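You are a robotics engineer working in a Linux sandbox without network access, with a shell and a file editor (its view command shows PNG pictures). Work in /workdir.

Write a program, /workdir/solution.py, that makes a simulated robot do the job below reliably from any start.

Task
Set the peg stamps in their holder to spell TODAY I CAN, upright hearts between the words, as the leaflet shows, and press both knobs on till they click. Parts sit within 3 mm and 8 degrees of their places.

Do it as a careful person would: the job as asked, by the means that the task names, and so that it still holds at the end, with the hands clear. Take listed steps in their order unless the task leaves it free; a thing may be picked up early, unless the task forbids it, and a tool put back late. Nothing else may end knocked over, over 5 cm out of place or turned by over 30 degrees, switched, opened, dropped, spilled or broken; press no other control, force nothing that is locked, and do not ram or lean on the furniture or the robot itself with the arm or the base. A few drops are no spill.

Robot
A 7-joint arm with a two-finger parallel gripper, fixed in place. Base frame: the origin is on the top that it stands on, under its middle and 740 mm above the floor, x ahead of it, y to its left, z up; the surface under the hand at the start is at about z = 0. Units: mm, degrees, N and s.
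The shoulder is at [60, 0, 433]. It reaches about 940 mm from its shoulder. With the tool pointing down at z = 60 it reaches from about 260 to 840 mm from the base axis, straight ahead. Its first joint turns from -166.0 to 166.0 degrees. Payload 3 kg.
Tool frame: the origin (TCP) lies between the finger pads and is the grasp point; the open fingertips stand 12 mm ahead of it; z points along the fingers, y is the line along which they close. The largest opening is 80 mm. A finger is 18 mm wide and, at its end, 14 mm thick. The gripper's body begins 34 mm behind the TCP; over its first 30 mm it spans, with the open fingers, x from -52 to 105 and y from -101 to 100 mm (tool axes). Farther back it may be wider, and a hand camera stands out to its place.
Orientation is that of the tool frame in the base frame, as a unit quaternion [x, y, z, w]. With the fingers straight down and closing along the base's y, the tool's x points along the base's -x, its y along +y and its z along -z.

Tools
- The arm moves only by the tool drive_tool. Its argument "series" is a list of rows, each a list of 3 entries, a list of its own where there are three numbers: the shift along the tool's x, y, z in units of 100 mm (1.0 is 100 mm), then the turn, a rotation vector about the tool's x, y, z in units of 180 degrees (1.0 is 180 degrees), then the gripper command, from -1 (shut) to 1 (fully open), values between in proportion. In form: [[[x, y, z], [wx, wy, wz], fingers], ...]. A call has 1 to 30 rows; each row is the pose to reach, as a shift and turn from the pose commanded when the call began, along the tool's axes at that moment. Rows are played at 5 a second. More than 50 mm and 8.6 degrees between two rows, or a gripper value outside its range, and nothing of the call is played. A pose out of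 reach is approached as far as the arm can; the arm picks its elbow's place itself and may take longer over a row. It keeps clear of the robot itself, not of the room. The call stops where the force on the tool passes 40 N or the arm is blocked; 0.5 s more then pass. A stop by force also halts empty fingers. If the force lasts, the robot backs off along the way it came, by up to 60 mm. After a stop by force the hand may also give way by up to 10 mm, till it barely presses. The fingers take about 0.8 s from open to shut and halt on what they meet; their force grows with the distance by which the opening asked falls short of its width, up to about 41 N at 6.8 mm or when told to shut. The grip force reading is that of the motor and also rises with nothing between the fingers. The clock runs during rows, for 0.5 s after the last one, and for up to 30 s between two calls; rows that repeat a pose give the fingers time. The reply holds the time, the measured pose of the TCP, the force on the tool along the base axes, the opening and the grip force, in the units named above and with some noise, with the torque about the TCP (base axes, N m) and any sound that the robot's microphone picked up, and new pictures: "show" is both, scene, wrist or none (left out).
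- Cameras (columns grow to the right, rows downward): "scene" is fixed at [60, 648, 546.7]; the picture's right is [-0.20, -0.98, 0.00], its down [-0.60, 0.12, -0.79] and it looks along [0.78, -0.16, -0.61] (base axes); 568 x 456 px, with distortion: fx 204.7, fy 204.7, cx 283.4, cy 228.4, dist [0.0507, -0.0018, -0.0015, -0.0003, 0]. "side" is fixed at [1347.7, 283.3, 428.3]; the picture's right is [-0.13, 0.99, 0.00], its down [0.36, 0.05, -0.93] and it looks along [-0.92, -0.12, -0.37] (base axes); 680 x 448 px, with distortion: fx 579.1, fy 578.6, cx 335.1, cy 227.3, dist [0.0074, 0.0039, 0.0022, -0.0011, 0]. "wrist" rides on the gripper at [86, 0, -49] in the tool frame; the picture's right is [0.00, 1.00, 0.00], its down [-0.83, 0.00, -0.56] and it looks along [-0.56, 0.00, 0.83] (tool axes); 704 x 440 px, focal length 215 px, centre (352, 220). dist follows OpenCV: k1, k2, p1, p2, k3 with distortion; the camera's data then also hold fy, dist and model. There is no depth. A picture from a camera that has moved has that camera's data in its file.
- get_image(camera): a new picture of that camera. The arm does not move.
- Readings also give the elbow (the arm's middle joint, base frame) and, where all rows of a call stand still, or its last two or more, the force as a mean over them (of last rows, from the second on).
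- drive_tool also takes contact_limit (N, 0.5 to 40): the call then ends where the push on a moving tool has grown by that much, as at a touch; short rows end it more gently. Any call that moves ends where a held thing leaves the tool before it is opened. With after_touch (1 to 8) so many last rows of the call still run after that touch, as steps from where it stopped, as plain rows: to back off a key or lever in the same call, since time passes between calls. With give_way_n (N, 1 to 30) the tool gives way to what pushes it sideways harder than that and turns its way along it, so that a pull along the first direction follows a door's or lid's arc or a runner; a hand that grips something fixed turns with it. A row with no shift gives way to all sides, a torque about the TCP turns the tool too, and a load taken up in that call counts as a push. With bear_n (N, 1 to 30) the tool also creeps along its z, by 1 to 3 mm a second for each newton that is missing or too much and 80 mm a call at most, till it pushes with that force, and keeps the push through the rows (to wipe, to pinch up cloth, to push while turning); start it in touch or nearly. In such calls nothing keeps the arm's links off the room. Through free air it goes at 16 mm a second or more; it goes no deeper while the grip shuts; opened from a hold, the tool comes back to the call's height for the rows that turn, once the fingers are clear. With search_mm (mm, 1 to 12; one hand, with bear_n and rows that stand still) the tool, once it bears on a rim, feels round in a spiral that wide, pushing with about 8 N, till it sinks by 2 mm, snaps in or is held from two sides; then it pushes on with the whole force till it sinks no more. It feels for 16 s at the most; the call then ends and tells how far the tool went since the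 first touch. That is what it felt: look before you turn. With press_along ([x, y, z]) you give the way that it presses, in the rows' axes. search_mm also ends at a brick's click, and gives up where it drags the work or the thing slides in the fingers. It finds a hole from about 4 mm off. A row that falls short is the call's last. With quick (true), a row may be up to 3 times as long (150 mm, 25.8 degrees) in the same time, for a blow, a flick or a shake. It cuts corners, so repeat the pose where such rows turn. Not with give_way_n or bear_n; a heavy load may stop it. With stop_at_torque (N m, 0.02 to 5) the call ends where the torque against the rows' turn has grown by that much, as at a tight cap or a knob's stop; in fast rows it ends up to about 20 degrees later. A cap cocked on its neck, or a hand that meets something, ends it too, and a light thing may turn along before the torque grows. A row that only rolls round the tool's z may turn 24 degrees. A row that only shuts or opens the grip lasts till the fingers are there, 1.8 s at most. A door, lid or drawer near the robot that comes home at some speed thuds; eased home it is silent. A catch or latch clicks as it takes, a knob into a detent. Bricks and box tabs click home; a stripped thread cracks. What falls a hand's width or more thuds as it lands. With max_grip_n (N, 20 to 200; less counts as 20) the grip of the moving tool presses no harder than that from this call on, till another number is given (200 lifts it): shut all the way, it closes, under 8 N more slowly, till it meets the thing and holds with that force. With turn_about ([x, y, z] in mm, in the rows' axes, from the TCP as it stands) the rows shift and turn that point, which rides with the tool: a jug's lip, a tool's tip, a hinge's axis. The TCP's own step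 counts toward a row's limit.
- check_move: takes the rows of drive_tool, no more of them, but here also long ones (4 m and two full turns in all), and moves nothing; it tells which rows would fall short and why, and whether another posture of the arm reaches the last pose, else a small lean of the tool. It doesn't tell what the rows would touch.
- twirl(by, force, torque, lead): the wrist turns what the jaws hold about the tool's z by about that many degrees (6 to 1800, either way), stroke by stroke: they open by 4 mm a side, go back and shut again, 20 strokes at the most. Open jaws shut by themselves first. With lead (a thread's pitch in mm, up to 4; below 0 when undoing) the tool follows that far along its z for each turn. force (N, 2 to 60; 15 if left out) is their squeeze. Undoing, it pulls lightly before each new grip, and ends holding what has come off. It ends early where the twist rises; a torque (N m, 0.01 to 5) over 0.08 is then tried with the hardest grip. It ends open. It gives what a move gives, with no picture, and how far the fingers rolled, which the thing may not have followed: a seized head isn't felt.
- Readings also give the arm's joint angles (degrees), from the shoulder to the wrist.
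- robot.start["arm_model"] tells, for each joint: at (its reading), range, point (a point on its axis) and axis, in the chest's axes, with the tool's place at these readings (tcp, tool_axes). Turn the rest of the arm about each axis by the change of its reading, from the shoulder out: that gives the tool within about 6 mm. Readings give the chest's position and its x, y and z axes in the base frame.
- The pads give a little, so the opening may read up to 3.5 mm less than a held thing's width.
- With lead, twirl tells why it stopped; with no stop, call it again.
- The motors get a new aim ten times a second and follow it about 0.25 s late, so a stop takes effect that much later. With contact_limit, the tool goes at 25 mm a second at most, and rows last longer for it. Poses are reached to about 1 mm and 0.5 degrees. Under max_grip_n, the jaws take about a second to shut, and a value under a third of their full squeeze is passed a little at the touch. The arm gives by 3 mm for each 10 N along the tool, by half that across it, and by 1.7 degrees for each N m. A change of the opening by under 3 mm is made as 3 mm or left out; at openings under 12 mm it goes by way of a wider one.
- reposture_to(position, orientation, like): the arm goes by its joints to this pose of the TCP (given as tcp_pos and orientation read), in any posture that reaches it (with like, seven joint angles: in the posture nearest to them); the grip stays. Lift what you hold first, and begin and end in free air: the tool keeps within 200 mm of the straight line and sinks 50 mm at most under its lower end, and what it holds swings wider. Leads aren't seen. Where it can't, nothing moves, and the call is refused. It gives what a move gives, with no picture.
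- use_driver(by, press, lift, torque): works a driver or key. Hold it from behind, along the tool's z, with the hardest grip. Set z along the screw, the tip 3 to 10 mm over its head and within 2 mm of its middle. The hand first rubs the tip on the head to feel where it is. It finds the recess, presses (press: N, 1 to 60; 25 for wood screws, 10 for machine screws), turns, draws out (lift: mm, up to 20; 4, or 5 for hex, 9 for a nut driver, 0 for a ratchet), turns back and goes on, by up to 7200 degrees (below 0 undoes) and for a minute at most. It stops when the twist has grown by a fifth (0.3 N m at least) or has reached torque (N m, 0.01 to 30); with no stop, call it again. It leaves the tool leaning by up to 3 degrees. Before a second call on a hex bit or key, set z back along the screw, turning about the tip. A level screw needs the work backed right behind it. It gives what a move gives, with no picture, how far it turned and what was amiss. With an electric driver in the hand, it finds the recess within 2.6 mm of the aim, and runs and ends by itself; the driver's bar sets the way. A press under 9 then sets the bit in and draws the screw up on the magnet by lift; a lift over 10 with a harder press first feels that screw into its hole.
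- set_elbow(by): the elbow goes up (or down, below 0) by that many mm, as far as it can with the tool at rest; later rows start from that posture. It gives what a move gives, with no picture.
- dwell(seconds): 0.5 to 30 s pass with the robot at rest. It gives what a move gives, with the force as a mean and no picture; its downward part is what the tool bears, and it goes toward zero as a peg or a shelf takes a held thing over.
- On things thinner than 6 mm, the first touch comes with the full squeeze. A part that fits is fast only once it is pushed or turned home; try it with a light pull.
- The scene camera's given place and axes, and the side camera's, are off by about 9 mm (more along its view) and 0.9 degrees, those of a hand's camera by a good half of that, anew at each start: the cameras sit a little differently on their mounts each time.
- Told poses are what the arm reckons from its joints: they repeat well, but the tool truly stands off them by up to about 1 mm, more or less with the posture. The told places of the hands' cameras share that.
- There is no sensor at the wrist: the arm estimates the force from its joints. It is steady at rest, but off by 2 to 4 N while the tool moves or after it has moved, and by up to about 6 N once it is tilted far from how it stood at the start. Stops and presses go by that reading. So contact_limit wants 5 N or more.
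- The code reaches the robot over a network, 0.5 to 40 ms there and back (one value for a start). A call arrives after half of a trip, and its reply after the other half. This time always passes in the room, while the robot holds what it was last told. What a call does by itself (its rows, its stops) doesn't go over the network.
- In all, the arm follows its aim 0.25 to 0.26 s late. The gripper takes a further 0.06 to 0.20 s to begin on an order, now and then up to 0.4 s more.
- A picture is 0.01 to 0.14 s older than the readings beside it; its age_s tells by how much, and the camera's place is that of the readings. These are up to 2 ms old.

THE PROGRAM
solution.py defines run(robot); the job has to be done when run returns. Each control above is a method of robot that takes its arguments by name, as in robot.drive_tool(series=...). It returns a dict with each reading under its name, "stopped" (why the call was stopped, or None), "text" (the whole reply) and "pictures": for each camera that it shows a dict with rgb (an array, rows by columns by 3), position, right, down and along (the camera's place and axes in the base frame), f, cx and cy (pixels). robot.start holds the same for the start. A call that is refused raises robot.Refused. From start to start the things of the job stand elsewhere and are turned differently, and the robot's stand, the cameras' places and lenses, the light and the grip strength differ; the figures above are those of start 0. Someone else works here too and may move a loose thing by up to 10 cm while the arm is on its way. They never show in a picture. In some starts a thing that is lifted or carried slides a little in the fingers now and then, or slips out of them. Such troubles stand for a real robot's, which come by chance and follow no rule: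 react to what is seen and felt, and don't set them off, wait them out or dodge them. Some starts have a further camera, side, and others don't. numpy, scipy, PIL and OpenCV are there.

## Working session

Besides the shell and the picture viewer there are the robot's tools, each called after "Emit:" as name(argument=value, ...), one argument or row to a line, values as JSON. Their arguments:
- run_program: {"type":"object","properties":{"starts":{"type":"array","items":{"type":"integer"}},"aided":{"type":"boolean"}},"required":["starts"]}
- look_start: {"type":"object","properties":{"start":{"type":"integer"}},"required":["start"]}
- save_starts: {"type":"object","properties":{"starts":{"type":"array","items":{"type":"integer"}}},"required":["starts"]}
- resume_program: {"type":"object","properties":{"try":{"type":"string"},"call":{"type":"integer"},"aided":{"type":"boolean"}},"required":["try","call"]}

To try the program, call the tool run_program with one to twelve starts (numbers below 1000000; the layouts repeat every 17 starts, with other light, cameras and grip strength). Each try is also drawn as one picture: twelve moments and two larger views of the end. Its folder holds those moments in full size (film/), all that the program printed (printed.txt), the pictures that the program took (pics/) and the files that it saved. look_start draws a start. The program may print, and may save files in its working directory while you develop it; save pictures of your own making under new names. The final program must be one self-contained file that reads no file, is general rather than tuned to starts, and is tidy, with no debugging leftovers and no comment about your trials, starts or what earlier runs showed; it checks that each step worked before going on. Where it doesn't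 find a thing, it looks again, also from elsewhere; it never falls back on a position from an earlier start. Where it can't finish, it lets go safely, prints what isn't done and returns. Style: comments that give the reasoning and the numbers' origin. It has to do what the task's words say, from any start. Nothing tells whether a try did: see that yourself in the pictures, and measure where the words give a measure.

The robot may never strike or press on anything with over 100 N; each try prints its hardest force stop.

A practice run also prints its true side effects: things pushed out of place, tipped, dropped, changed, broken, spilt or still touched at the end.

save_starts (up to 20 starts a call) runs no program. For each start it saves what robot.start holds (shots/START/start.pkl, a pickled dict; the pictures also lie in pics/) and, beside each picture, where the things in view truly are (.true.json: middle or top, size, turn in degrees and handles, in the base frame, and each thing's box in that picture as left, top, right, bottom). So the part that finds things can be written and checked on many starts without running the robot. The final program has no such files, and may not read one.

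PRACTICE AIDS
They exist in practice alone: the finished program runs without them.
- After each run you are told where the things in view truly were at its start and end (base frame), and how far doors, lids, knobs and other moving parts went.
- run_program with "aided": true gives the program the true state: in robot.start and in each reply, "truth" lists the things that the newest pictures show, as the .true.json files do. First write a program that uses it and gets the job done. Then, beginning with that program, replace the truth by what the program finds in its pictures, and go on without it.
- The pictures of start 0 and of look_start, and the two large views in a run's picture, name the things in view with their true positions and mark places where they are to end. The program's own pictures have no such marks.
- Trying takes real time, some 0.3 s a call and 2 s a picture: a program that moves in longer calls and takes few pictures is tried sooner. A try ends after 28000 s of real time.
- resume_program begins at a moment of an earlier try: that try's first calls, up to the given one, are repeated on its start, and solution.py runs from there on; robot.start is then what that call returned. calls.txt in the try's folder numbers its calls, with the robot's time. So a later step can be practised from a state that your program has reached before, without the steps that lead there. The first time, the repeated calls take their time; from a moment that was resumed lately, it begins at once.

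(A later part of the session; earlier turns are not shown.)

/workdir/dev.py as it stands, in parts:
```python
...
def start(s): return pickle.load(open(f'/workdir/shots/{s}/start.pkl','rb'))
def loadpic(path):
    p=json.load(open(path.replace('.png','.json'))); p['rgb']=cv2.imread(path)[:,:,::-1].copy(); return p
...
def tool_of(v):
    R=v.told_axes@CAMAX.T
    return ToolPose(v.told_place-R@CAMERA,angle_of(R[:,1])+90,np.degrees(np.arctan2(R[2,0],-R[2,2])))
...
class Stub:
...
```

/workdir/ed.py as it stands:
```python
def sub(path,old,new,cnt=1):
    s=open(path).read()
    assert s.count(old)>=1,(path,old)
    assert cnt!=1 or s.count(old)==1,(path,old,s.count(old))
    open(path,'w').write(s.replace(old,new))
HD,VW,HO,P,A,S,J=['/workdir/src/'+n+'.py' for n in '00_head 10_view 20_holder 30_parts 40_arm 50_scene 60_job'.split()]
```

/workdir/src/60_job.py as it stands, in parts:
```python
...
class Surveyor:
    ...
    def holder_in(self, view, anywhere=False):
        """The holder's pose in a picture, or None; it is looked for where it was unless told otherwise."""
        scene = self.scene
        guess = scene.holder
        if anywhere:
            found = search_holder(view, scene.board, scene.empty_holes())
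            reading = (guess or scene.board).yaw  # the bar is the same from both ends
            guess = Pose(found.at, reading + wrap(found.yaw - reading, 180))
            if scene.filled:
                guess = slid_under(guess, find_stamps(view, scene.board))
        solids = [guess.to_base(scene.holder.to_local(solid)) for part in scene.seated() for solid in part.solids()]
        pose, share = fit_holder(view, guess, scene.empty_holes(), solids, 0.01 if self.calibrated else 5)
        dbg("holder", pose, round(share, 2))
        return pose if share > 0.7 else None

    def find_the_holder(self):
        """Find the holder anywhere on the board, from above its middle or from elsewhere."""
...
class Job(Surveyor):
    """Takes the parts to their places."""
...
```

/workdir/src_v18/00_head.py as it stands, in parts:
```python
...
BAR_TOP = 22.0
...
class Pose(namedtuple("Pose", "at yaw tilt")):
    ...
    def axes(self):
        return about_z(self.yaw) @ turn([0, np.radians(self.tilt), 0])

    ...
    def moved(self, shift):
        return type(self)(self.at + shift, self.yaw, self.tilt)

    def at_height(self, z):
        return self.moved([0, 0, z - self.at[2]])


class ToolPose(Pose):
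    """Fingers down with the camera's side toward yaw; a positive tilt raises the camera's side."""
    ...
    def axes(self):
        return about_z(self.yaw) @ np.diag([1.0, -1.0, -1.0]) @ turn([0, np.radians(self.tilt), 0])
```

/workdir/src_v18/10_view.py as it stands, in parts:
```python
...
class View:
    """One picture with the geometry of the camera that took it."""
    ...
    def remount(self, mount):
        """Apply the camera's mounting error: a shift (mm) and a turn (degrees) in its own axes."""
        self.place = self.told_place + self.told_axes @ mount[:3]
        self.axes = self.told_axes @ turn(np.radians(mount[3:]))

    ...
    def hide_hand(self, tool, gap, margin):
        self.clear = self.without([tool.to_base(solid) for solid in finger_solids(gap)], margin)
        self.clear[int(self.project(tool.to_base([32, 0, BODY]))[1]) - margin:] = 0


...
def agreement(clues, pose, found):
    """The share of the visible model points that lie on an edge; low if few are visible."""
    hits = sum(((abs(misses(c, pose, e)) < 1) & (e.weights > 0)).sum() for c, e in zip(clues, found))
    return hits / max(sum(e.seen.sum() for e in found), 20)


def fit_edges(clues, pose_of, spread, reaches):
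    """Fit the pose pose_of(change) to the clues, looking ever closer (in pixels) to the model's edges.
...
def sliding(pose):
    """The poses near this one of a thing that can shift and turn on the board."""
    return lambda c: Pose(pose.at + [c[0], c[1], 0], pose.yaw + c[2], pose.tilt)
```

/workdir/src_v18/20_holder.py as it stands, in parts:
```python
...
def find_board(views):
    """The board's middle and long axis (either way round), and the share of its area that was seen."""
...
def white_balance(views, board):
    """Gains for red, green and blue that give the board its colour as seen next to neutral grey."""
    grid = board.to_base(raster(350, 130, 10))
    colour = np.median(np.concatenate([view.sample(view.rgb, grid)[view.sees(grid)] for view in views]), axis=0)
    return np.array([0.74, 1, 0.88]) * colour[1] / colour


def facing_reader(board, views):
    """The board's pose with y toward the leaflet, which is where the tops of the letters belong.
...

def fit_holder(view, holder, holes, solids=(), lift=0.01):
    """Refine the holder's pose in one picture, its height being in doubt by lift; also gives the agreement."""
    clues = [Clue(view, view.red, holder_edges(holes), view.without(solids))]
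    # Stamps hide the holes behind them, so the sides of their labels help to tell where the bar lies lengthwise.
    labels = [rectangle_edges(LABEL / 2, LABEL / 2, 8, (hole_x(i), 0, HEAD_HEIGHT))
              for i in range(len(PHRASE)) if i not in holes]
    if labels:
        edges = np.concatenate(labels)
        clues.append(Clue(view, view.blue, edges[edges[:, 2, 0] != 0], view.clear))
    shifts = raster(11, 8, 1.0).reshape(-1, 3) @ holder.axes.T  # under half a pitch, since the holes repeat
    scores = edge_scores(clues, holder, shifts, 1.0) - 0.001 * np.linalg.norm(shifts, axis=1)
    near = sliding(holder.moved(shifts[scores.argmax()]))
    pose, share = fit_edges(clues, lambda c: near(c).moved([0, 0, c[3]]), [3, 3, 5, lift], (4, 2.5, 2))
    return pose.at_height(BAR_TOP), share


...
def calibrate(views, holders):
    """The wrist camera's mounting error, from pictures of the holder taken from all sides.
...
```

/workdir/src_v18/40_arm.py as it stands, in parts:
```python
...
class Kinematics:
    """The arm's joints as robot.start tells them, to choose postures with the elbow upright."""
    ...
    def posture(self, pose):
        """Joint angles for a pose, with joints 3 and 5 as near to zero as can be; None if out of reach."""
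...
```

View /workdir/v/a.png

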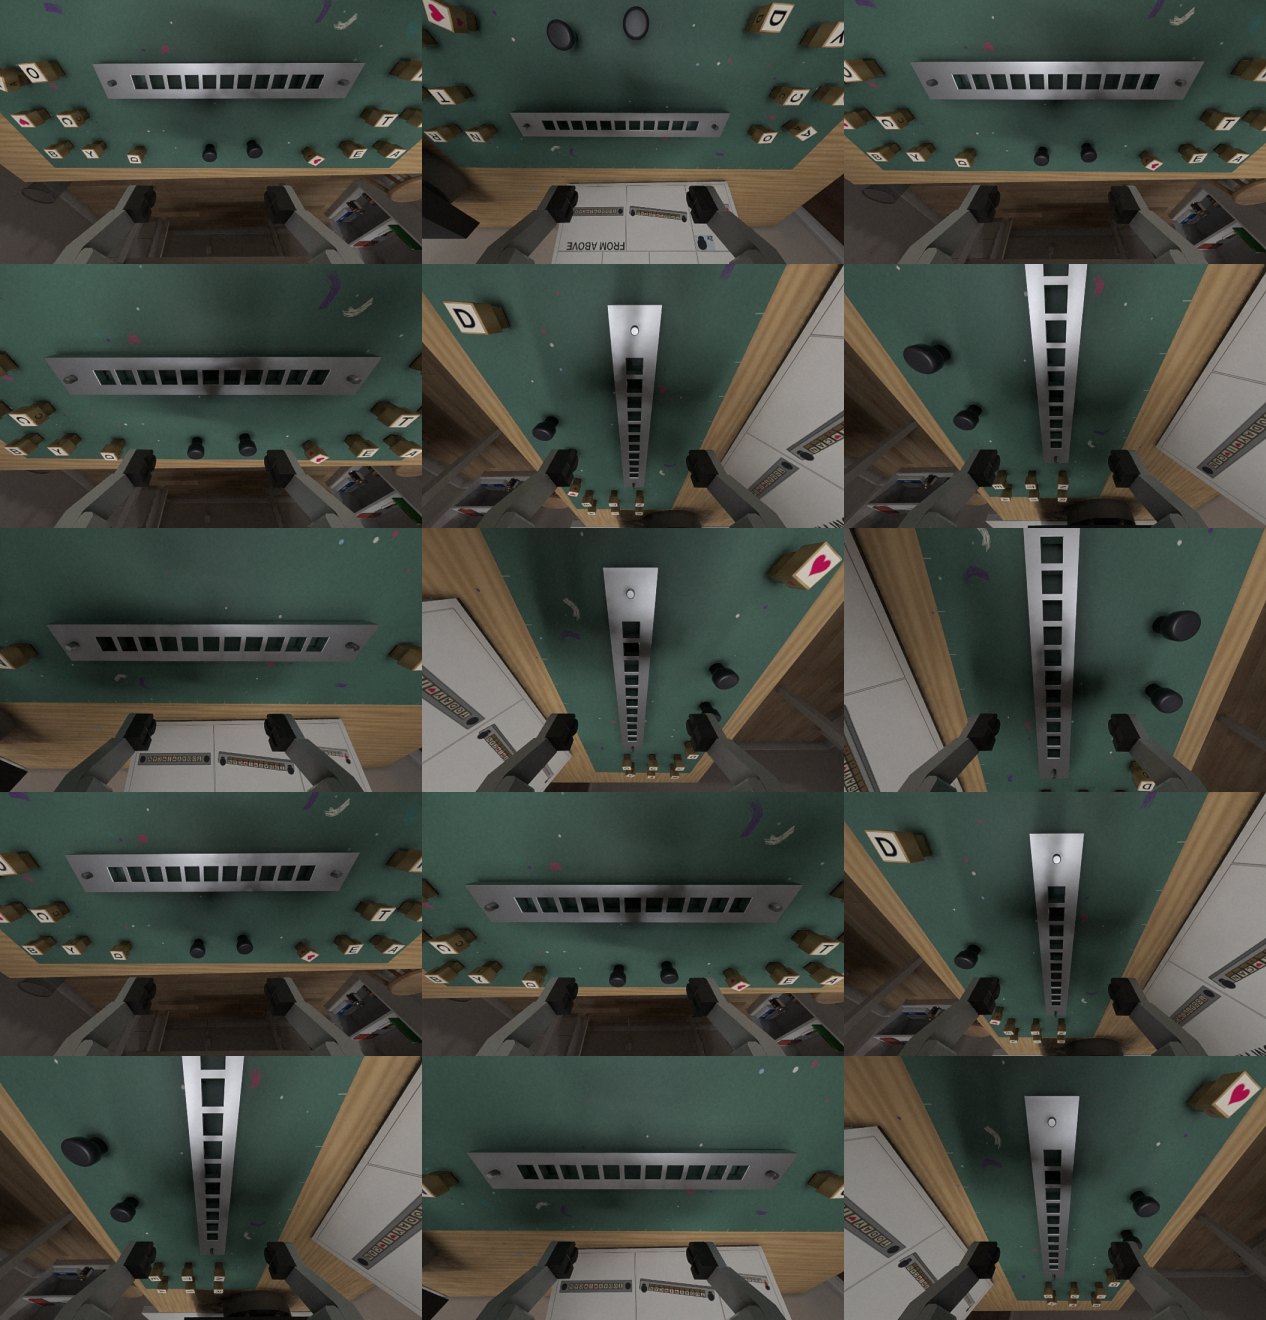

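```bash
cd /workdir; cat runs/018_start104/pics/006_wrist.json; echo; cat > t51.py <<'EOF'
from dev import *
import sys
d=sys.argv[1]; s=int(d.split('start')[1]); rounds=int(sys.argv[2])
F=sorted(glob.glob(f'runs/{d}/pics/*_wrist.png'))
def V(f,g=np.ones(3),m=np.zeros(6)):
    v=View(loadpic(f),m,g); v.hide_hand(tool_of(v),80,20); return v
views=[V(f) for f in F[:3]]
board=facing_reader(find_board(views)[0],views); g=white_balance(views,board)
j=Job(Stub(start(s))); j.scene.board=board; j.gains=g
for r in range(rounds):
    vs=[V(f,g) for f in F[3+7*r:10+7*r]]
    j.scene.holder=j.holder_in(vs[0],True); print('first',j.scene.holder)
    fits=[j.holder_in(v,True) for v in vs[1:]]
    for f in fits: print('   ',f)
    vv=[v for v,f in zip(vs[1:],fits) if f]
    m,h,sh=calibrate(vv,[f for f in fits if f])
    print(m,h,np.round(sh,2))
EOF
DBG=1 python3 t51.py 018_start104 5
```

```text
{"position": [559.6, 85.9, 221.9], "right": [-0.9993, 0.0365, 0.0019], "down": [0.0313, 0.828, 0.5599], "along": [0.0188, 0.5596, -0.8286], "f": 214.9, "cx": 352.0, "cy": 220.0, "age_s": 0.042}
holder Pose(at=array([537.71, 130.94,  22.  ]), yaw=178.0199716929054, tilt=0.0) 0.98
first Pose(at=array([537.71, 130.94,  22.  ]), yaw=178.0199716929054, tilt=0.0)
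holder Pose(at=array([538.17, 130.66,  22.  ]), yaw=178.01699074927564, tilt=0.0) 0.95
holder Pose(at=array([536.89, 129.23,  22.  ]), yaw=178.095573396821, tilt=0.0) 0.94
holder Pose(at=array([536.68, 129.75,  22.  ]), yaw=178.1408571459403, tilt=0.0) 0.95
holder Pose(at=array([537.68, 127.58,  22.  ]), yaw=177.96319928919726, tilt=0.0) 0.96
holder Pose(at=array([539.49, 128.99,  22.  ]), yaw=178.09971402348503, tilt=0.0) 0.95
holder Pose(at=array([541.35, 128.39,  22.  ]), yaw=177.98798904546007, tilt=0.0) 0.98
    Pose(at=array([538.17, 130.66,  22.  ]), yaw=178.01699074927564, tilt=0.0)
    Pose(at=array([536.89, 129.23,  22.  ]), yaw=178.095573396821, tilt=0.0)
    Pose(at=array([536.68, 129.75,  22.  ]), yaw=178.1408571459403, tilt=0.0)
    Pose(at=array([537.68, 127.58,  22.  ]), yaw=177.96319928919726, tilt=0.0)
    Pose(at=array([539.49, 128.99,  22.  ]), yaw=178.09971402348503, tilt=0.0)
    Pose(at=array([541.35, 128.39,  22.  ]), yaw=177.98798904546007, tilt=0.0)
[ 1.67 -1.15  7.49  0.67 -0.43 -0.02] Pose(at=array([537.92, 129.12,  22.  ]), yaw=177.88368396869643, tilt=0.0) [0.3  0.74 0.63 0.35 0.76 0.69]
holder Pose(at=array([538.04, 131.02,  22.  ]), yaw=178.05431446748003, tilt=0.0) 0.98
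first Pose(at=array([538.04, 131.02,  22.  ]), yaw=178.05431446748003, tilt=0.0)
holder Pose(at=array([538.07, 130.49,  22.  ]), yaw=177.98649201818552, tilt=0.0) 0.96
holder Pose(at=array([536.75, 129.15,  22.  ]), yaw=178.1019520691605, tilt=0.0) 0.94
holder Pose(at=array([511.36, 130.31,  22.  ]), yaw=178.14013275148343, tilt=0.0) 0.86
holder Pose(at=array([537.72, 127.54,  22.  ]), yaw=177.93404089126153, tilt=0.0) 0.96
holder Pose(at=array([539.36, 128.79,  22.  ]), yaw=178.1103353593628, tilt=0.0) 0.94
holder Pose(at=array([541.5 , 128.54,  22.  ]), yaw=178.0076504834248, tilt=0.0) 0.98
    Pose(at=array([538.07, 130.49,  22.  ]), yaw=177.98649201818552, tilt=0.0)
    Pose(at=array([536.75, 129.15,  22.  ]), yaw=178.1019520691605, tilt=0.0)
    Pose(at=array([511.36, 130.31,  22.  ]), yaw=178.14013275148343, tilt=0.0)
    Pose(at=array([537.72, 127.54,  22.  ]), yaw=177.93404089126153, tilt=0.0)
    Pose(at=array([539.36, 128.79,  22.  ]), yaw=178.1103353593628, tilt=0.0)
    Pose(at=array([541.5 , 128.54,  22.  ]), yaw=178.0076504834248, tilt=0.0)
[ 1.33 -1.03  7.38  0.65 -0.35 -0.07] Pose(at=array([537.91, 129.01,  22.  ]), yaw=177.98246026011248, tilt=0.0) [0.31 0.76 0.64 0.38 0.77 0.65]
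holder Pose(at=array([538.01, 130.76,  22.  ]), yaw=178.05456327148337, tilt=0.0) 0.97
first Pose(at=array([538.01, 130.76,  22.  ]), yaw=178.05456327148337, tilt=0.0)
holder Pose(at=array([538.24, 130.42,  22.  ]), yaw=177.95517375356204, tilt=0.0) 0.95
holder Pose(at=array([536.89, 129.23,  22.  ]), yaw=178.07790469881564, tilt=0.0) 0.95
holder Pose(at=array([536.52, 129.7 ,  22.  ]), yaw=178.13233189246859, tilt=0.0) 0.95
holder Pose(at=array([537.32, 127.56,  22.  ]), yaw=177.94896047850608, tilt=0.0) 0.96
holder Pose(at=array([539.74, 128.82,  22.  ]), yaw=178.1015241783454, tilt=0.0) 0.94
holder Pose(at=array([541.24, 128.45,  22.  ]), yaw=178.0023931239655, tilt=0.0) 0.97
    Pose(at=array([538.24, 130.42,  22.  ]), yaw=177.95517375356204, tilt=0.0)
    Pose(at=array([536.89, 129.23,  22.  ]), yaw=178.07790469881564, tilt=0.0)
    Pose(at=array([536.52, 129.7 ,  22.  ]), yaw=178.13233189246859, tilt=0.0)
    Pose(at=array([537.32, 127.56,  22.  ]), yaw=177.94896047850608, tilt=0.0)
    Pose(at=array([539.74, 128.82,  22.  ]), yaw=178.1015241783454, tilt=0.0)
    Pose(at=array([541.24, 128.45,  22.  ]), yaw=178.0023931239655, tilt=0.0)
[ 1.56 -0.76  7.39  0.75 -0.38  0.03] Pose(at=array([537.77, 129.05,  22.  ]), yaw=177.87007845250136, tilt=0.0) [0.34 0.77 0.63 0.4  0.77 0.67]
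holder Pose(at=array([538.05, 130.91,  22.  ]), yaw=178.05456064692936, tilt=0.0) 0.97
first Pose(at=array([538.05, 130.91,  22.  ]), yaw=178.05456064692936, tilt=0.0)
holder Pose(at=array([538.07, 130.53,  22.  ]), yaw=177.98247999783374, tilt=0.0) 0.95
holder Pose(at=array([536.86, 129.34,  22.  ]), yaw=178.11054884292076, tilt=0.0) 0.94
holder Pose(at=array([536.52, 129.35,  22.  ]), yaw=178.15117716383813, tilt=0.0) 0.95
holder Pose(at=array([537.52, 127.58,  22.  ]), yaw=177.94117333458223, tilt=0.0) 0.96
holder Pose(at=array([539.62, 128.94,  22.  ]), yaw=178.10380273279765, tilt=0.0) 0.95
holder Pose(at=array([541.54, 128.31,  22.  ]), yaw=178.0199061033925, tilt=0.0) 0.98
    Pose(at=array([538.07, 130.53,  22.  ]), yaw=177.98247999783374, tilt=0.0)
    Pose(at=array([536.86, 129.34,  22.  ]), yaw=178.11054884292076, tilt=0.0)
    Pose(at=array([536.52, 129.35,  22.  ]), yaw=178.15117716383813, tilt=0.0)
    Pose(at=array([537.52, 127.58,  22.  ]), yaw=177.94117333458223, tilt=0.0)
    Pose(at=array([539.62, 128.94,  22.  ]), yaw=178.10380273279765, tilt=0.0)
    Pose(at=array([541.54, 128.31,  22.  ]), yaw=178.0199061033925, tilt=0.0)
[ 1.29 -0.51  7.62  0.77 -0.33 -0.08] Pose(at=array([537.77, 129.03,  22.  ]), yaw=178.00863519889427, tilt=0.0) [0.28 0.75 0.68 0.33 0.78 0.65]
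holder Pose(at=array([537.97, 130.93,  22.  ]), yaw=178.07254104281836, tilt=0.0) 0.98
first Pose(at=array([537.97, 130.93,  22.  ]), yaw=178.07254104281836, tilt=0.0)
holder Pose(at=array([538.3 , 130.65,  22.  ]), yaw=177.98805752302303, tilt=0.0) 0.95
holder Pose(at=array([536.93, 128.8 ,  22.  ]), yaw=178.23018439092607, tilt=0.0) 0.95
holder Pose(at=array([536.27, 129.53,  22.  ]), yaw=178.13390197243152, tilt=0.0) 0.96
holder Pose(at=array([537.3 , 128.08,  22.  ]), yaw=178.00318044931814, tilt=0.0) 0.96
holder Pose(at=array([539.14, 129.01,  22.  ]), yaw=178.115742663373, tilt=0.0) 0.94
holder Pose(at=array([541.41, 128.38,  22.  ]), yaw=178.01456304375102, tilt=0.0) 0.97
    Pose(at=array([538.3 , 130.65,  22.  ]), yaw=177.98805752302303, tilt=0.0)
    Pose(at=array([536.93, 128.8 ,  22.  ]), yaw=178.23018439092607, tilt=0.0)
    Pose(at=array([536.27, 129.53,  22.  ]), yaw=178.13390197243152, tilt=0.0)
    Pose(at=array([537.3 , 128.08,  22.  ]), yaw=178.00318044931814, tilt=0.0)
    Pose(at=array([539.14, 129.01,  22.  ]), yaw=178.115742663373, tilt=0.0)
    Pose(at=array([541.41, 128.38,  22.  ]), yaw=178.01456304375102, tilt=0.0)
[ 1.75 -4.21  5.46  0.46 -0.45  0.14] Pose(at=array([537.8 , 129.04,  22.  ]), yaw=177.78625202645503, tilt=0.0) [1.   0.96 0.95 1.   0.97 0.97]
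```

```bash
cd /workdir; cat > t52.py <<'EOF'
from dev import *
st=start(103); k=Kinematics(st)
print(k.limits, k.shoulder, st['chest position'])
print(k.points,k.tcp,k.zero)
b=3.0
for turn_ in (0,15,30,-15,-30,180,165,150,-165,-150,90,-90):
    row=[]
    for tilt in (-40,-26,-20,-10,0,10,20,30,40,50,56,65,75):
        best=0
        for r in range(780,1000,4):
            p=ToolPose([k.shoulder[0]+(r-60)*np.cos(np.radians(b)),k.shoulder[1]+(r-60)*np.sin(np.radians(b)),31],b+turn_,tilt)
            if k.posture(p) is not None: best=r
        row.append(best)
    print(turn_,row)
EOF
python3 t52.py; grep -c . runs/018_start103/calls.txt
```

```text
[[-164.  164.]
 [ -99.   99.]
 [-164.  164.]
 [   6.  174.]
 [-164.  164.]
 [ -33.  179.]
 [-209.  119.]] [ 59.9   0.  433.1] [-0.1, -0.0, 433.1]
[[  59.9    0.   433.1]
 [  59.9    0.   433.1]
 [  36.2   15.   747.9]
 [ 105.2  -29.8  755.2]
 [ 360.1 -195.   506.3]
 [ 360.1 -195.   506.3]
 [ 434.  -242.8  399.3]] [ 433.9 -242.7  299.3] [-32.32  -5.08  -0.67 146.53  -0.09  38.57 -32.89]
0 [0, 0, 0, 804, 836, 868, 888, 904, 912, 908, 896, 872, 0]
15 [0, 0, 0, 804, 836, 864, 888, 0, 804, 852, 868, 0, 0]
30 [0, 0, 0, 0, 0, 0, 0, 0, 0, 0, 0, 0, 0]
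-15 [0, 0, 0, 804, 836, 864, 888, 904, 908, 908, 884, 0, 0]
-30 [0, 0, 0, 808, 836, 864, 884, 896, 904, 908, 908, 904, 0]
180 [912, 900, 888, 868, 836, 804, 0, 0, 0, 0, 0, 0, 0]
165 [908, 896, 888, 864, 836, 804, 0, 0, 0, 0, 0, 0, 0]
150 [904, 892, 884, 864, 836, 808, 0, 0, 0, 0, 0, 0, 0]
-165 [908, 896, 888, 864, 836, 804, 0, 0, 0, 0, 0, 0, 0]
-150 [904, 892, 884, 864, 836, 808, 0, 0, 0, 0, 0, 0, 0]
90 [0, 828, 832, 836, 836, 836, 832, 824, 812, 800, 792, 0, 0]
-90 [812, 828, 832, 836, 836, 836, 832, 824, 812, 800, 792, 0, 0]
447
```

```bash
cd /workdir; cat > e52.py <<'EOF'
from ed import *
sub(HO,"""def fit_holder(view, holder, holes, solids=(), lift=0.01):
    \"\"\"Refine the holder's pose in one picture, its height being in doubt by lift; also gives the agreement.\"\"\"
""","""def fit_holder(view, holder, holes, solids, lift):
    \"\"\"Refine the holder's pose in one picture, its height being in doubt by lift; also gives the agreement.\"\"\"
""")
sub(HO,"""    near = sliding(holder.moved(shifts[scores.argmax()]))
    pose, share = fit_edges(clues, lambda c: near(c).moved([0, 0, c[3]]), [3, 3, 5, lift], (4, 2.5, 2))
    return pose.at_height(BAR_TOP), share
""","""    near = sliding(holder.moved(shifts[scores.argmax()]))
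    return fit_edges(clues, lambda c: near(c).moved([0, 0, c[3]]), [3, 3, 5, lift], (4, 2.5, 2))
""")
sub(J,"""        return pose if share > 0.7 else None

    def find_the_holder""","""        if share > 0.7:  # till the camera is calibrated, the height takes up the error in its place
            return pose.at_height(BAR_TOP) if self.calibrated else pose

    def find_the_holder""")
EOF
python3 e52.py; for r in 104:5 103:3 105:2 101:1 102:1 106:1; do python3 t51.py 018_start${r%:*} ${r#*:} | grep '^\['; echo; done
```

```text
[ 1.68 -4.82  5.51  0.31 -0.43 -0.01] Pose(at=array([537.89, 129.09,  22.  ]), yaw=177.89271786562196, tilt=0.0) [1.   0.96 0.95 1.   0.98 1.  ]
[ 1.33 -4.6   5.45  0.35 -0.35 -0.08] Pose(at=array([537.88, 129.01,  22.  ]), yaw=177.9798764180372, tilt=0.0) [1.   0.97 0.97 1.   0.98 0.99]
[ 1.62 -4.38  5.4   0.42 -0.39  0.02] Pose(at=array([537.79, 129.  ,  22.  ]), yaw=177.8622894391883, tilt=0.0) [1.   0.99 0.97 1.   0.95 1.  ]
[ 1.39 -4.43  5.52  0.43 -0.35 -0.08] Pose(at=array([537.84, 129.04,  22.  ]), yaw=177.98980490462003, tilt=0.0) [1.   0.96 0.98 1.   0.98 1.  ]
[ 1.76 -4.18  5.45  0.47 -0.45  0.14] Pose(at=array([537.8 , 129.04,  22.  ]), yaw=177.78863511208152, tilt=0.0) [1.   0.96 0.96 1.   0.97 0.98]

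[-6.74  1.07 -9.7  -0.5   0.41 -0.21] Pose(at=array([555.52, 111.45,  22.  ]), yaw=178.47490322900438, tilt=0.0) [1.   0.97 0.95 1.   0.99 1.  ]
[-6.89  0.75 -9.83 -0.55  0.45 -0.12] Pose(at=array([555.47, 111.48,  22.  ]), yaw=178.41990378688243, tilt=0.0) [1.   0.98 0.98 1.   0.99 1.  ]
[-6.59  1.32 -9.82 -0.42  0.37 -0.22] Pose(at=array([555.32, 111.56,  22.  ]), yaw=178.4530667772622, tilt=0.0) [1.   0.97 0.97 1.   0.98 0.97]

[ 0.72 -0.04  9.69 -0.49  0.04 -0.19] Pose(at=array([426.13, 334.76,  22.  ]), yaw=45.887381054787014, tilt=0.0) [1.   0.93 1.   1.   0.99 1.  ]
[ 0.62  0.31  9.46 -0.4   0.12 -0.13] Pose(at=array([426.14, 334.7 ,  22.  ]), yaw=45.86948059774507, tilt=0.0) [1.   0.96 0.99 1.   0.99 1.  ]

[-2.98  1.35  4.2  -0.03  0.37  0.05] Pose(at=array([ 448.91, -310.28,   22.  ]), yaw=136.79519130141964, tilt=0.0) [1.   0.99 0.95 1.   0.96 0.99]

[ 3.1  -0.31  2.56  0.13  1.01  0.49] Pose(at=array([526.84, 103.59,  22.  ]), yaw=181.64891323529582, tilt=0.0) [0.97 0.98 0.98 1.   0.96 0.97]

[-4.08 -0.36  1.71  0.47  0.56 -0.05] Pose(at=array([ 502.68, -241.69,   22.  ]), yaw=131.67245903814276, tilt=0.0) [1.   0.96 1.   1.   0.96 0.99]
```

```bash
cd /workdir; cat > t53.py <<'EOF'
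from dev import *
import sys
rng=np.random.default_rng(int(sys.argv[1]))
TRUE={101:[-2.98,1.35,4.2,-.03,.37,.05],102:[3.1,-.31,2.56,.13,1.01,.49],103:[-6.74,1.07,-9.7,-.5,.41,-.21],104:[1.5,-4.5,5.5,.4,-.4,0],105:[.7,.1,9.6,-.45,.1,-.15],106:[-4.08,-.36,1.71,.47,.56,-.05]}
for s in TRUE:
  F=sorted(glob.glob(f'runs/018_start{s}/pics/*_wrist.png'))[:10]
  P=[loadpic(f) for f in F]
  for trial in range(5):
    err=rng.normal(size=6)*[6,6,10,.8,.8,.8]
    def V(p,g=np.ones(3)):
        v0=View(p); tool=tool_of(v0); v0.remount(np.array(TRUE[s])-err)
        q=dict(p,position=v0.place,right=v0.axes[:,0],down=v0.axes[:,1],along=v0.axes[:,2])
        v=View(q,np.zeros(6),g); v.hide_hand(tool,80,20); return v
    views=[V(p) for p in P[:3]]
    board=facing_reader(find_board(views)[0],views); g=white_balance(views,board)
    j=Job(Stub(start(s))); j.scene.board=board; j.gains=g
    vs=[V(p,g) for p in P[3:10]]
    h=j.holder_in(vs[0],True)
    if h is None: print(s,err,'NO HOLDER'); continue
    j.scene.holder=h.at_height(BAR_TOP)
    fits=[j.holder_in(v,True) for v in vs[1:]]
    vv=[v for v,f in zip(vs[1:],fits) if f]
    if len(vv)<4: print(s,err,'FEW',len(vv)); continue
    m,h,sh=calibrate(vv,[f for f in fits if f])
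    print(s,err,len(vv),m-err,np.round(min(sh),2),'BAD' if min(sh)<.7 else '', board.at, round(board.yaw,1),flush=True)
EOF
(OMP_NUM_THREADS=1 python3 t53.py 1 > a1.txt &  OMP_NUM_THREADS=1 python3 t53.py 2 > a2.txt; wait); cat a1.txt a2.txt
```

```text
101 [ 2.07  4.93  3.3  -1.04  0.72  0.36] 6 [-0.01  0.04 -0.1  -0.01  0.   -0.  ] 0.95  [ 475.89 -296.03    6.  ] 138.2
101 [-3.22  3.49  3.65  0.24  0.02  0.44] 6 [-0.05 -0.05 -0.   -0.    0.01  0.  ] 0.95  [ 486.84 -283.44    6.  ] 138.1
101 [-4.42 -0.98 -4.82  0.48  0.03 -0.23] 6 [ 0.02  0.04 -0.04 -0.01  0.    0.  ] 0.95  [ 488.99 -282.75    6.  ] 137.4
101 [-4.69 -1.54  0.08 -0.22  1.04  0.81] 6 [ 0.02 -0.06  0.06 -0.    0.    0.  ] 0.95  [ 485.14 -285.07    6.  ] 139.0
101 [-16.27 -11.33  -1.75  -0.34   0.17   0.17] 6 [0.02 0.02 0.01 0.02 0.01 0.  ] 0.95  [ 490.95 -281.58    6.  ] 137.8
102 [12.71 -6.67 -3.78  1.63  0.52  0.53] 6 [ 0.05  0.08 -0.06 -0.01 -0.01  0.01] 0.96  [525.14 138.38   6.  ] 182.6
102 [-3.08 -9.89  1.67  0.09 -0.98 -0.55] 6 [-0.21  0.07 -0.09  0.01 -0.   -0.  ] 0.96  [525.61 150.65   6.  ] 180.7
102 [-0.43 -5.67 -0.98  0.08  0.03 -0.41] 6 [-0.06  0.01  0.    0.01 -0.    0.  ] 0.96  [524.27 138.37   6.  ] 181.0
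102 [ 3.56  5.35  3.21 -0.65  0.59 -0.4 ] 6 [ 0.06 -0.03 -0.05  0.    0.   -0.01] 0.96  [524.09 127.71   6.  ] 180.8
102 [ 5.27 -6.43  9.14 -0.02 -1.   -0.25] 5 [-0.    0.06  0.21  0.02 -0.1   0.01] 0.97  [525.61 150.39   6.  ] 180.7
103 [ 0.32  1.64 -9.82 -0.89  0.16 -0.37] 6 [ 0.05 -0.07 -0.01  0.   -0.   -0.  ] 0.95  [554.41 133.75   6.  ] 177.9
103 [  1.41   4.56 -16.49   0.2    0.98  -0.24] FEW 1
103 [-4.86  4.51  2.53  0.72 -0.28 -1.19] 6 [ 0.04 -0.04  0.03 -0.01  0.01  0.  ] 0.95  [557.37 154.12   6.  ] 178.5
103 [-0.66 -2.67  7.75  0.15 -1.3  -0.96] 6 [-0.24 -0.01 -0.05  0.03 -0.01  0.  ] 0.95  [558.54 164.76   6.  ] 178.2
103 [ 5.3   4.08 -6.4  -0.    0.36  0.37] 6 [-0.04  0.1   0.04  0.   -0.    0.  ] 0.95  [555.65 134.01   6.  ] 179.1
104 [ 5.26  1.54 -0.95 -0.21  0.84 -1.8 ] 6 [ 0.21 -0.5  -0.12 -0.09 -0.04 -0.01] 0.95  [538.74 157.74   6.  ] 175.7
104 [ -0.83   0.2  -14.25   0.27  -0.52   0.69] FEW 3
104 [-0.75  4.01 12.19  0.31 -0.7  -1.21] 6 [ 0.2  -0.31 -0.   -0.1  -0.03 -0.01] 0.95  [537.14 164.38   6.  ] 176.8
104 [10.52 -0.67 -6.89  0.12 -0.15  0.68] 6 [ 0.17 -0.22 -0.03 -0.08 -0.03 -0.01] 0.95  [538.58 159.99   6.  ] 178.7
104 [ 0.2   0.08 -7.15  0.38 -0.83  0.53] 6 [ 0.24 -0.32  0.01 -0.09 -0.03 -0.01] 0.95  [541.57 166.11   6.  ] 178.6
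105 [  9.14  -9.15 -24.66   0.49   2.04  -0.8 ] FEW 1
105 [-7.5   3.53 -8.41 -0.4  -0.28  0.43] 6 [ 0.05 -0.19  0.05 -0.03 -0.06 -0.05] 0.92  [441.65 319.73   6.  ] 46.3
105 [-2.43  1.67 -1.77 -0.68 -0.26 -0.76] 6 [ 0.06 -0.11  0.08 -0.03 -0.06 -0.05] 0.92  [446. 318.   6.] 45.0
105 [  0.04  -6.74 -10.93   1.17  -0.04  -0.04] 6 [ 0.07  0.19 -0.09 -0.03 -0.06 -0.04] 0.92  [461.73 316.45   6.  ] 45.7
105 [ 3.07 -2.53 -2.29  0.34  0.23 -0.93] 6 [-0.01 -0.14  0.05 -0.03 -0.05 -0.04] 0.92  [452.87 311.11   6.  ] 44.5
106 [  5.    -3.54 -10.56  -0.72  -0.31   1.3 ] 5 [ 0.05 -0.09  0.15 -0.    0.05 -0.02] 0.96  [ 528.59 -225.14    6.  ] 133.4
106 [ -7.05   0.96 -21.38  -0.     0.72  -0.19] NO HOLDER
106 [-3.78  1.39  7.    0.53  1.58  0.17] 6 [ 0.12 -0.08  0.07 -0.02  0.   -0.  ] 0.96  [ 541.77 -238.44    6.  ] 132.4
106 [-3.55 -0.76 -0.72  0.09 -0.02  0.14] 6 [-0.   -0.01 -0.02  0.    0.01  0.  ] 0.96  [ 528.79 -218.27    6.  ] 131.7
106 [-10.03   4.98  -5.75  -0.94   0.51   1.05] 4 [-0.27 -0.22 -0.11  0.04  0.05 -0.03] 0.96  [ 526.36 -215.74    6.  ] 132.4
101 [ 1.13 -3.14 -4.13 -1.95  1.44  0.92] 5 [-0.07 -0.08  0.07  0.01  0.01 -0.01] 0.95  [ 474.96 -297.52    6.  ] 139.2
101 [-1.95  4.64  2.81 -0.44  0.78 -0.25] 6 [ 0.04  0.02 -0.02 -0.    0.    0.  ] 0.95  [ 479.72 -290.64    6.  ] 137.3
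101 [-1.97 -4.75  4.55 -0.08  0.44 -0.49] 6 [-0.05  0.01  0.01 -0.    0.01  0.  ] 0.95  [ 488.59 -283.08    6.  ] 137.0
101 [ 0.76 -5.35  8.41  0.15  0.26  0.33] 6 [-0.    0.03 -0.01  0.02  0.01  0.  ] 0.95  [ 487.65 -282.31    6.  ] 138.1
101 [-6.06  4.7  20.57 -1.31 -1.38 -1.2 ] 4 [-0.68 11.45  6.2   0.11  0.07  0.06] 0.63 BAD [ 489. -283.    6.] 135.0
102 [ 5.05  0.77 10.78  0.58  0.17  0.23] 6 [-0.14 -0.17  0.09 -0.02 -0.    0.  ] 0.97  [523.92 138.27   6.  ] 182.0
102 [ -1.02   5.21 -11.3   -0.34   0.19   1.44] 4 [ 0.8  -0.49 -0.09 -0.16 -0.2   0.04] 0.88  [524.46 126.54   6.  ] 183.5
102 [-4.59 -6.47 -5.63  0.78 -0.19  1.06] 6 [ 0.19  0.02 -0.16 -0.01 -0.    0.01] 0.96  [524.29 138.54   6.  ] 183.0
102 [-11.24   6.77  10.35  -1.13   0.12   0.97] 6 [-0.22  0.13 -0.32 -0.01  0.01 -0.01] 0.96  [524.28 148.24   6.  ] 182.1
102 [ 0.53  6.   23.75  0.22 -0.22 -0.62] NO HOLDER
103 [ 3.89 -1.18 -1.79 -0.08  0.52 -0.85] 6 [-0.02 -0.04 -0.02  0.    0.    0.  ] 0.95  [555.53 141.66   6.  ] 177.4
103 [ -9.18 -14.6   11.99   0.06   1.21  -0.01] 5 [ 0.39  0.04 -0.06  0.09 -0.04  0.04] 0.96  [558.8  143.27   6.  ] 177.8
103 [-4.45  2.87 -0.77 -1.   -0.71  1.41] 6 [-0.07 -0.14 -0.12 -0.   -0.01 -0.  ] 0.95  [554. 148.   6.] 180.0
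103 [ 2.13  2.5  -2.77 -0.55  0.71 -0.08] 6 [-0.02 -0.   -0.02  0.   -0.    0.  ] 0.95  [556.54 133.89   6.  ] 178.6
103 [-4.55 -0.8  -9.06  0.15  0.9  -0.67] 6 [-0.08  0.14  0.03  0.    0.    0.01] 0.95  [555.66 141.66   6.  ] 177.7
104 [ 8.57 -4.01  1.53 -0.67 -0.18  0.04] 6 [ 0.2  -0.31  0.05 -0.1  -0.03 -0.  ] 0.95  [538.46 158.62   6.  ] 177.9
104 [-2.61 -4.22 -6.78 -0.66 -1.26 -0.21] 6 [ 0.28 -0.43  0.06 -0.09 -0.03 -0.  ] 0.95  [539.87 167.82   6.  ] 178.3
104 [ 2.41  5.45  6.47  1.97  0.25 -0.37] 5 [ 0.31 -0.53  0.12 -0.1  -0.04 -0.02] 0.95  [550.14 159.99   6.  ] 177.3
104 [11.23 -6.28  9.68 -0.76  0.28 -1.57] 6 [ 0.12 -0.51  0.01 -0.12 -0.04 -0.  ] 0.95  [538.69 155.31   6.  ] 175.7
104 [ 5.4  -0.95 -9.68  1.34  0.61  0.04] 6 [ 0.02 -0.16 -0.11 -0.09 -0.03 -0.01] 0.95  [545.79 161.49   6.  ] 178.2
105 [-4.47 -0.26 -1.64  0.58  0.64 -0.53] 6 [ 0.01 -0.07  0.13 -0.03 -0.06 -0.04] 0.92  [453. 311.   6.] 45.0
105 [ -3.3   -3.19 -13.49  -0.47  -0.07   0.55] 4 [-0.17 -0.17  0.01 -0.03  0.01 -0.04] 0.93  [449.01 314.73   6.  ] 46.5
105 [ 7.92 -4.85  5.51 -0.36  1.66 -0.04] 6 [ 0.17 -0.12 -0.14 -0.03 -0.05 -0.03] 0.92  [460.41 302.76   6.  ] 46.4
105 [ 3.01 -5.62 -8.11  0.16 -0.31  0.28] 6 [ 0.12 -0.01  0.06 -0.03 -0.06 -0.05] 0.92  [454.88 313.42   6.  ] 46.1
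105 [-9.37  3.97 -8.99  1.38 -0.23  0.88] 6 [ 0.01 -0.01  0.17 -0.03 -0.06 -0.05] 0.92  [460.84 320.83   6.  ] 46.4
106 [-8.37  2.57 -8.88 -0.39  0.02 -0.25] 5 [-0.08 -0.09 -0.12  0.01  0.04 -0.02] 0.96  [ 527.41 -214.98    6.  ] 131.5
106 [ 1.59  4.49  6.53 -0.07 -1.09 -0.64] 6 [-0.15  0.05  0.01  0.01  0.    0.01] 0.96  [ 531.09 -213.54    6.  ] 131.7
106 [ -1.17 -12.73   7.52  -0.19  -0.2    0.76] 5 [ 0.27 -0.06  0.11 -0.05 -0.06 -0.01] 0.94  [ 529.88 -220.76    6.  ] 132.6
106 [  4.01   1.33 -10.01   0.25   0.28  -0.71] 6 [ 0.06 -0.06  0.03  0.02  0.    0.  ] 0.96  [ 528.78 -224.45    6.  ] 130.7
106 [  6.26   3.05 -19.7    0.1   -1.01   0.91] NO HOLDER
```

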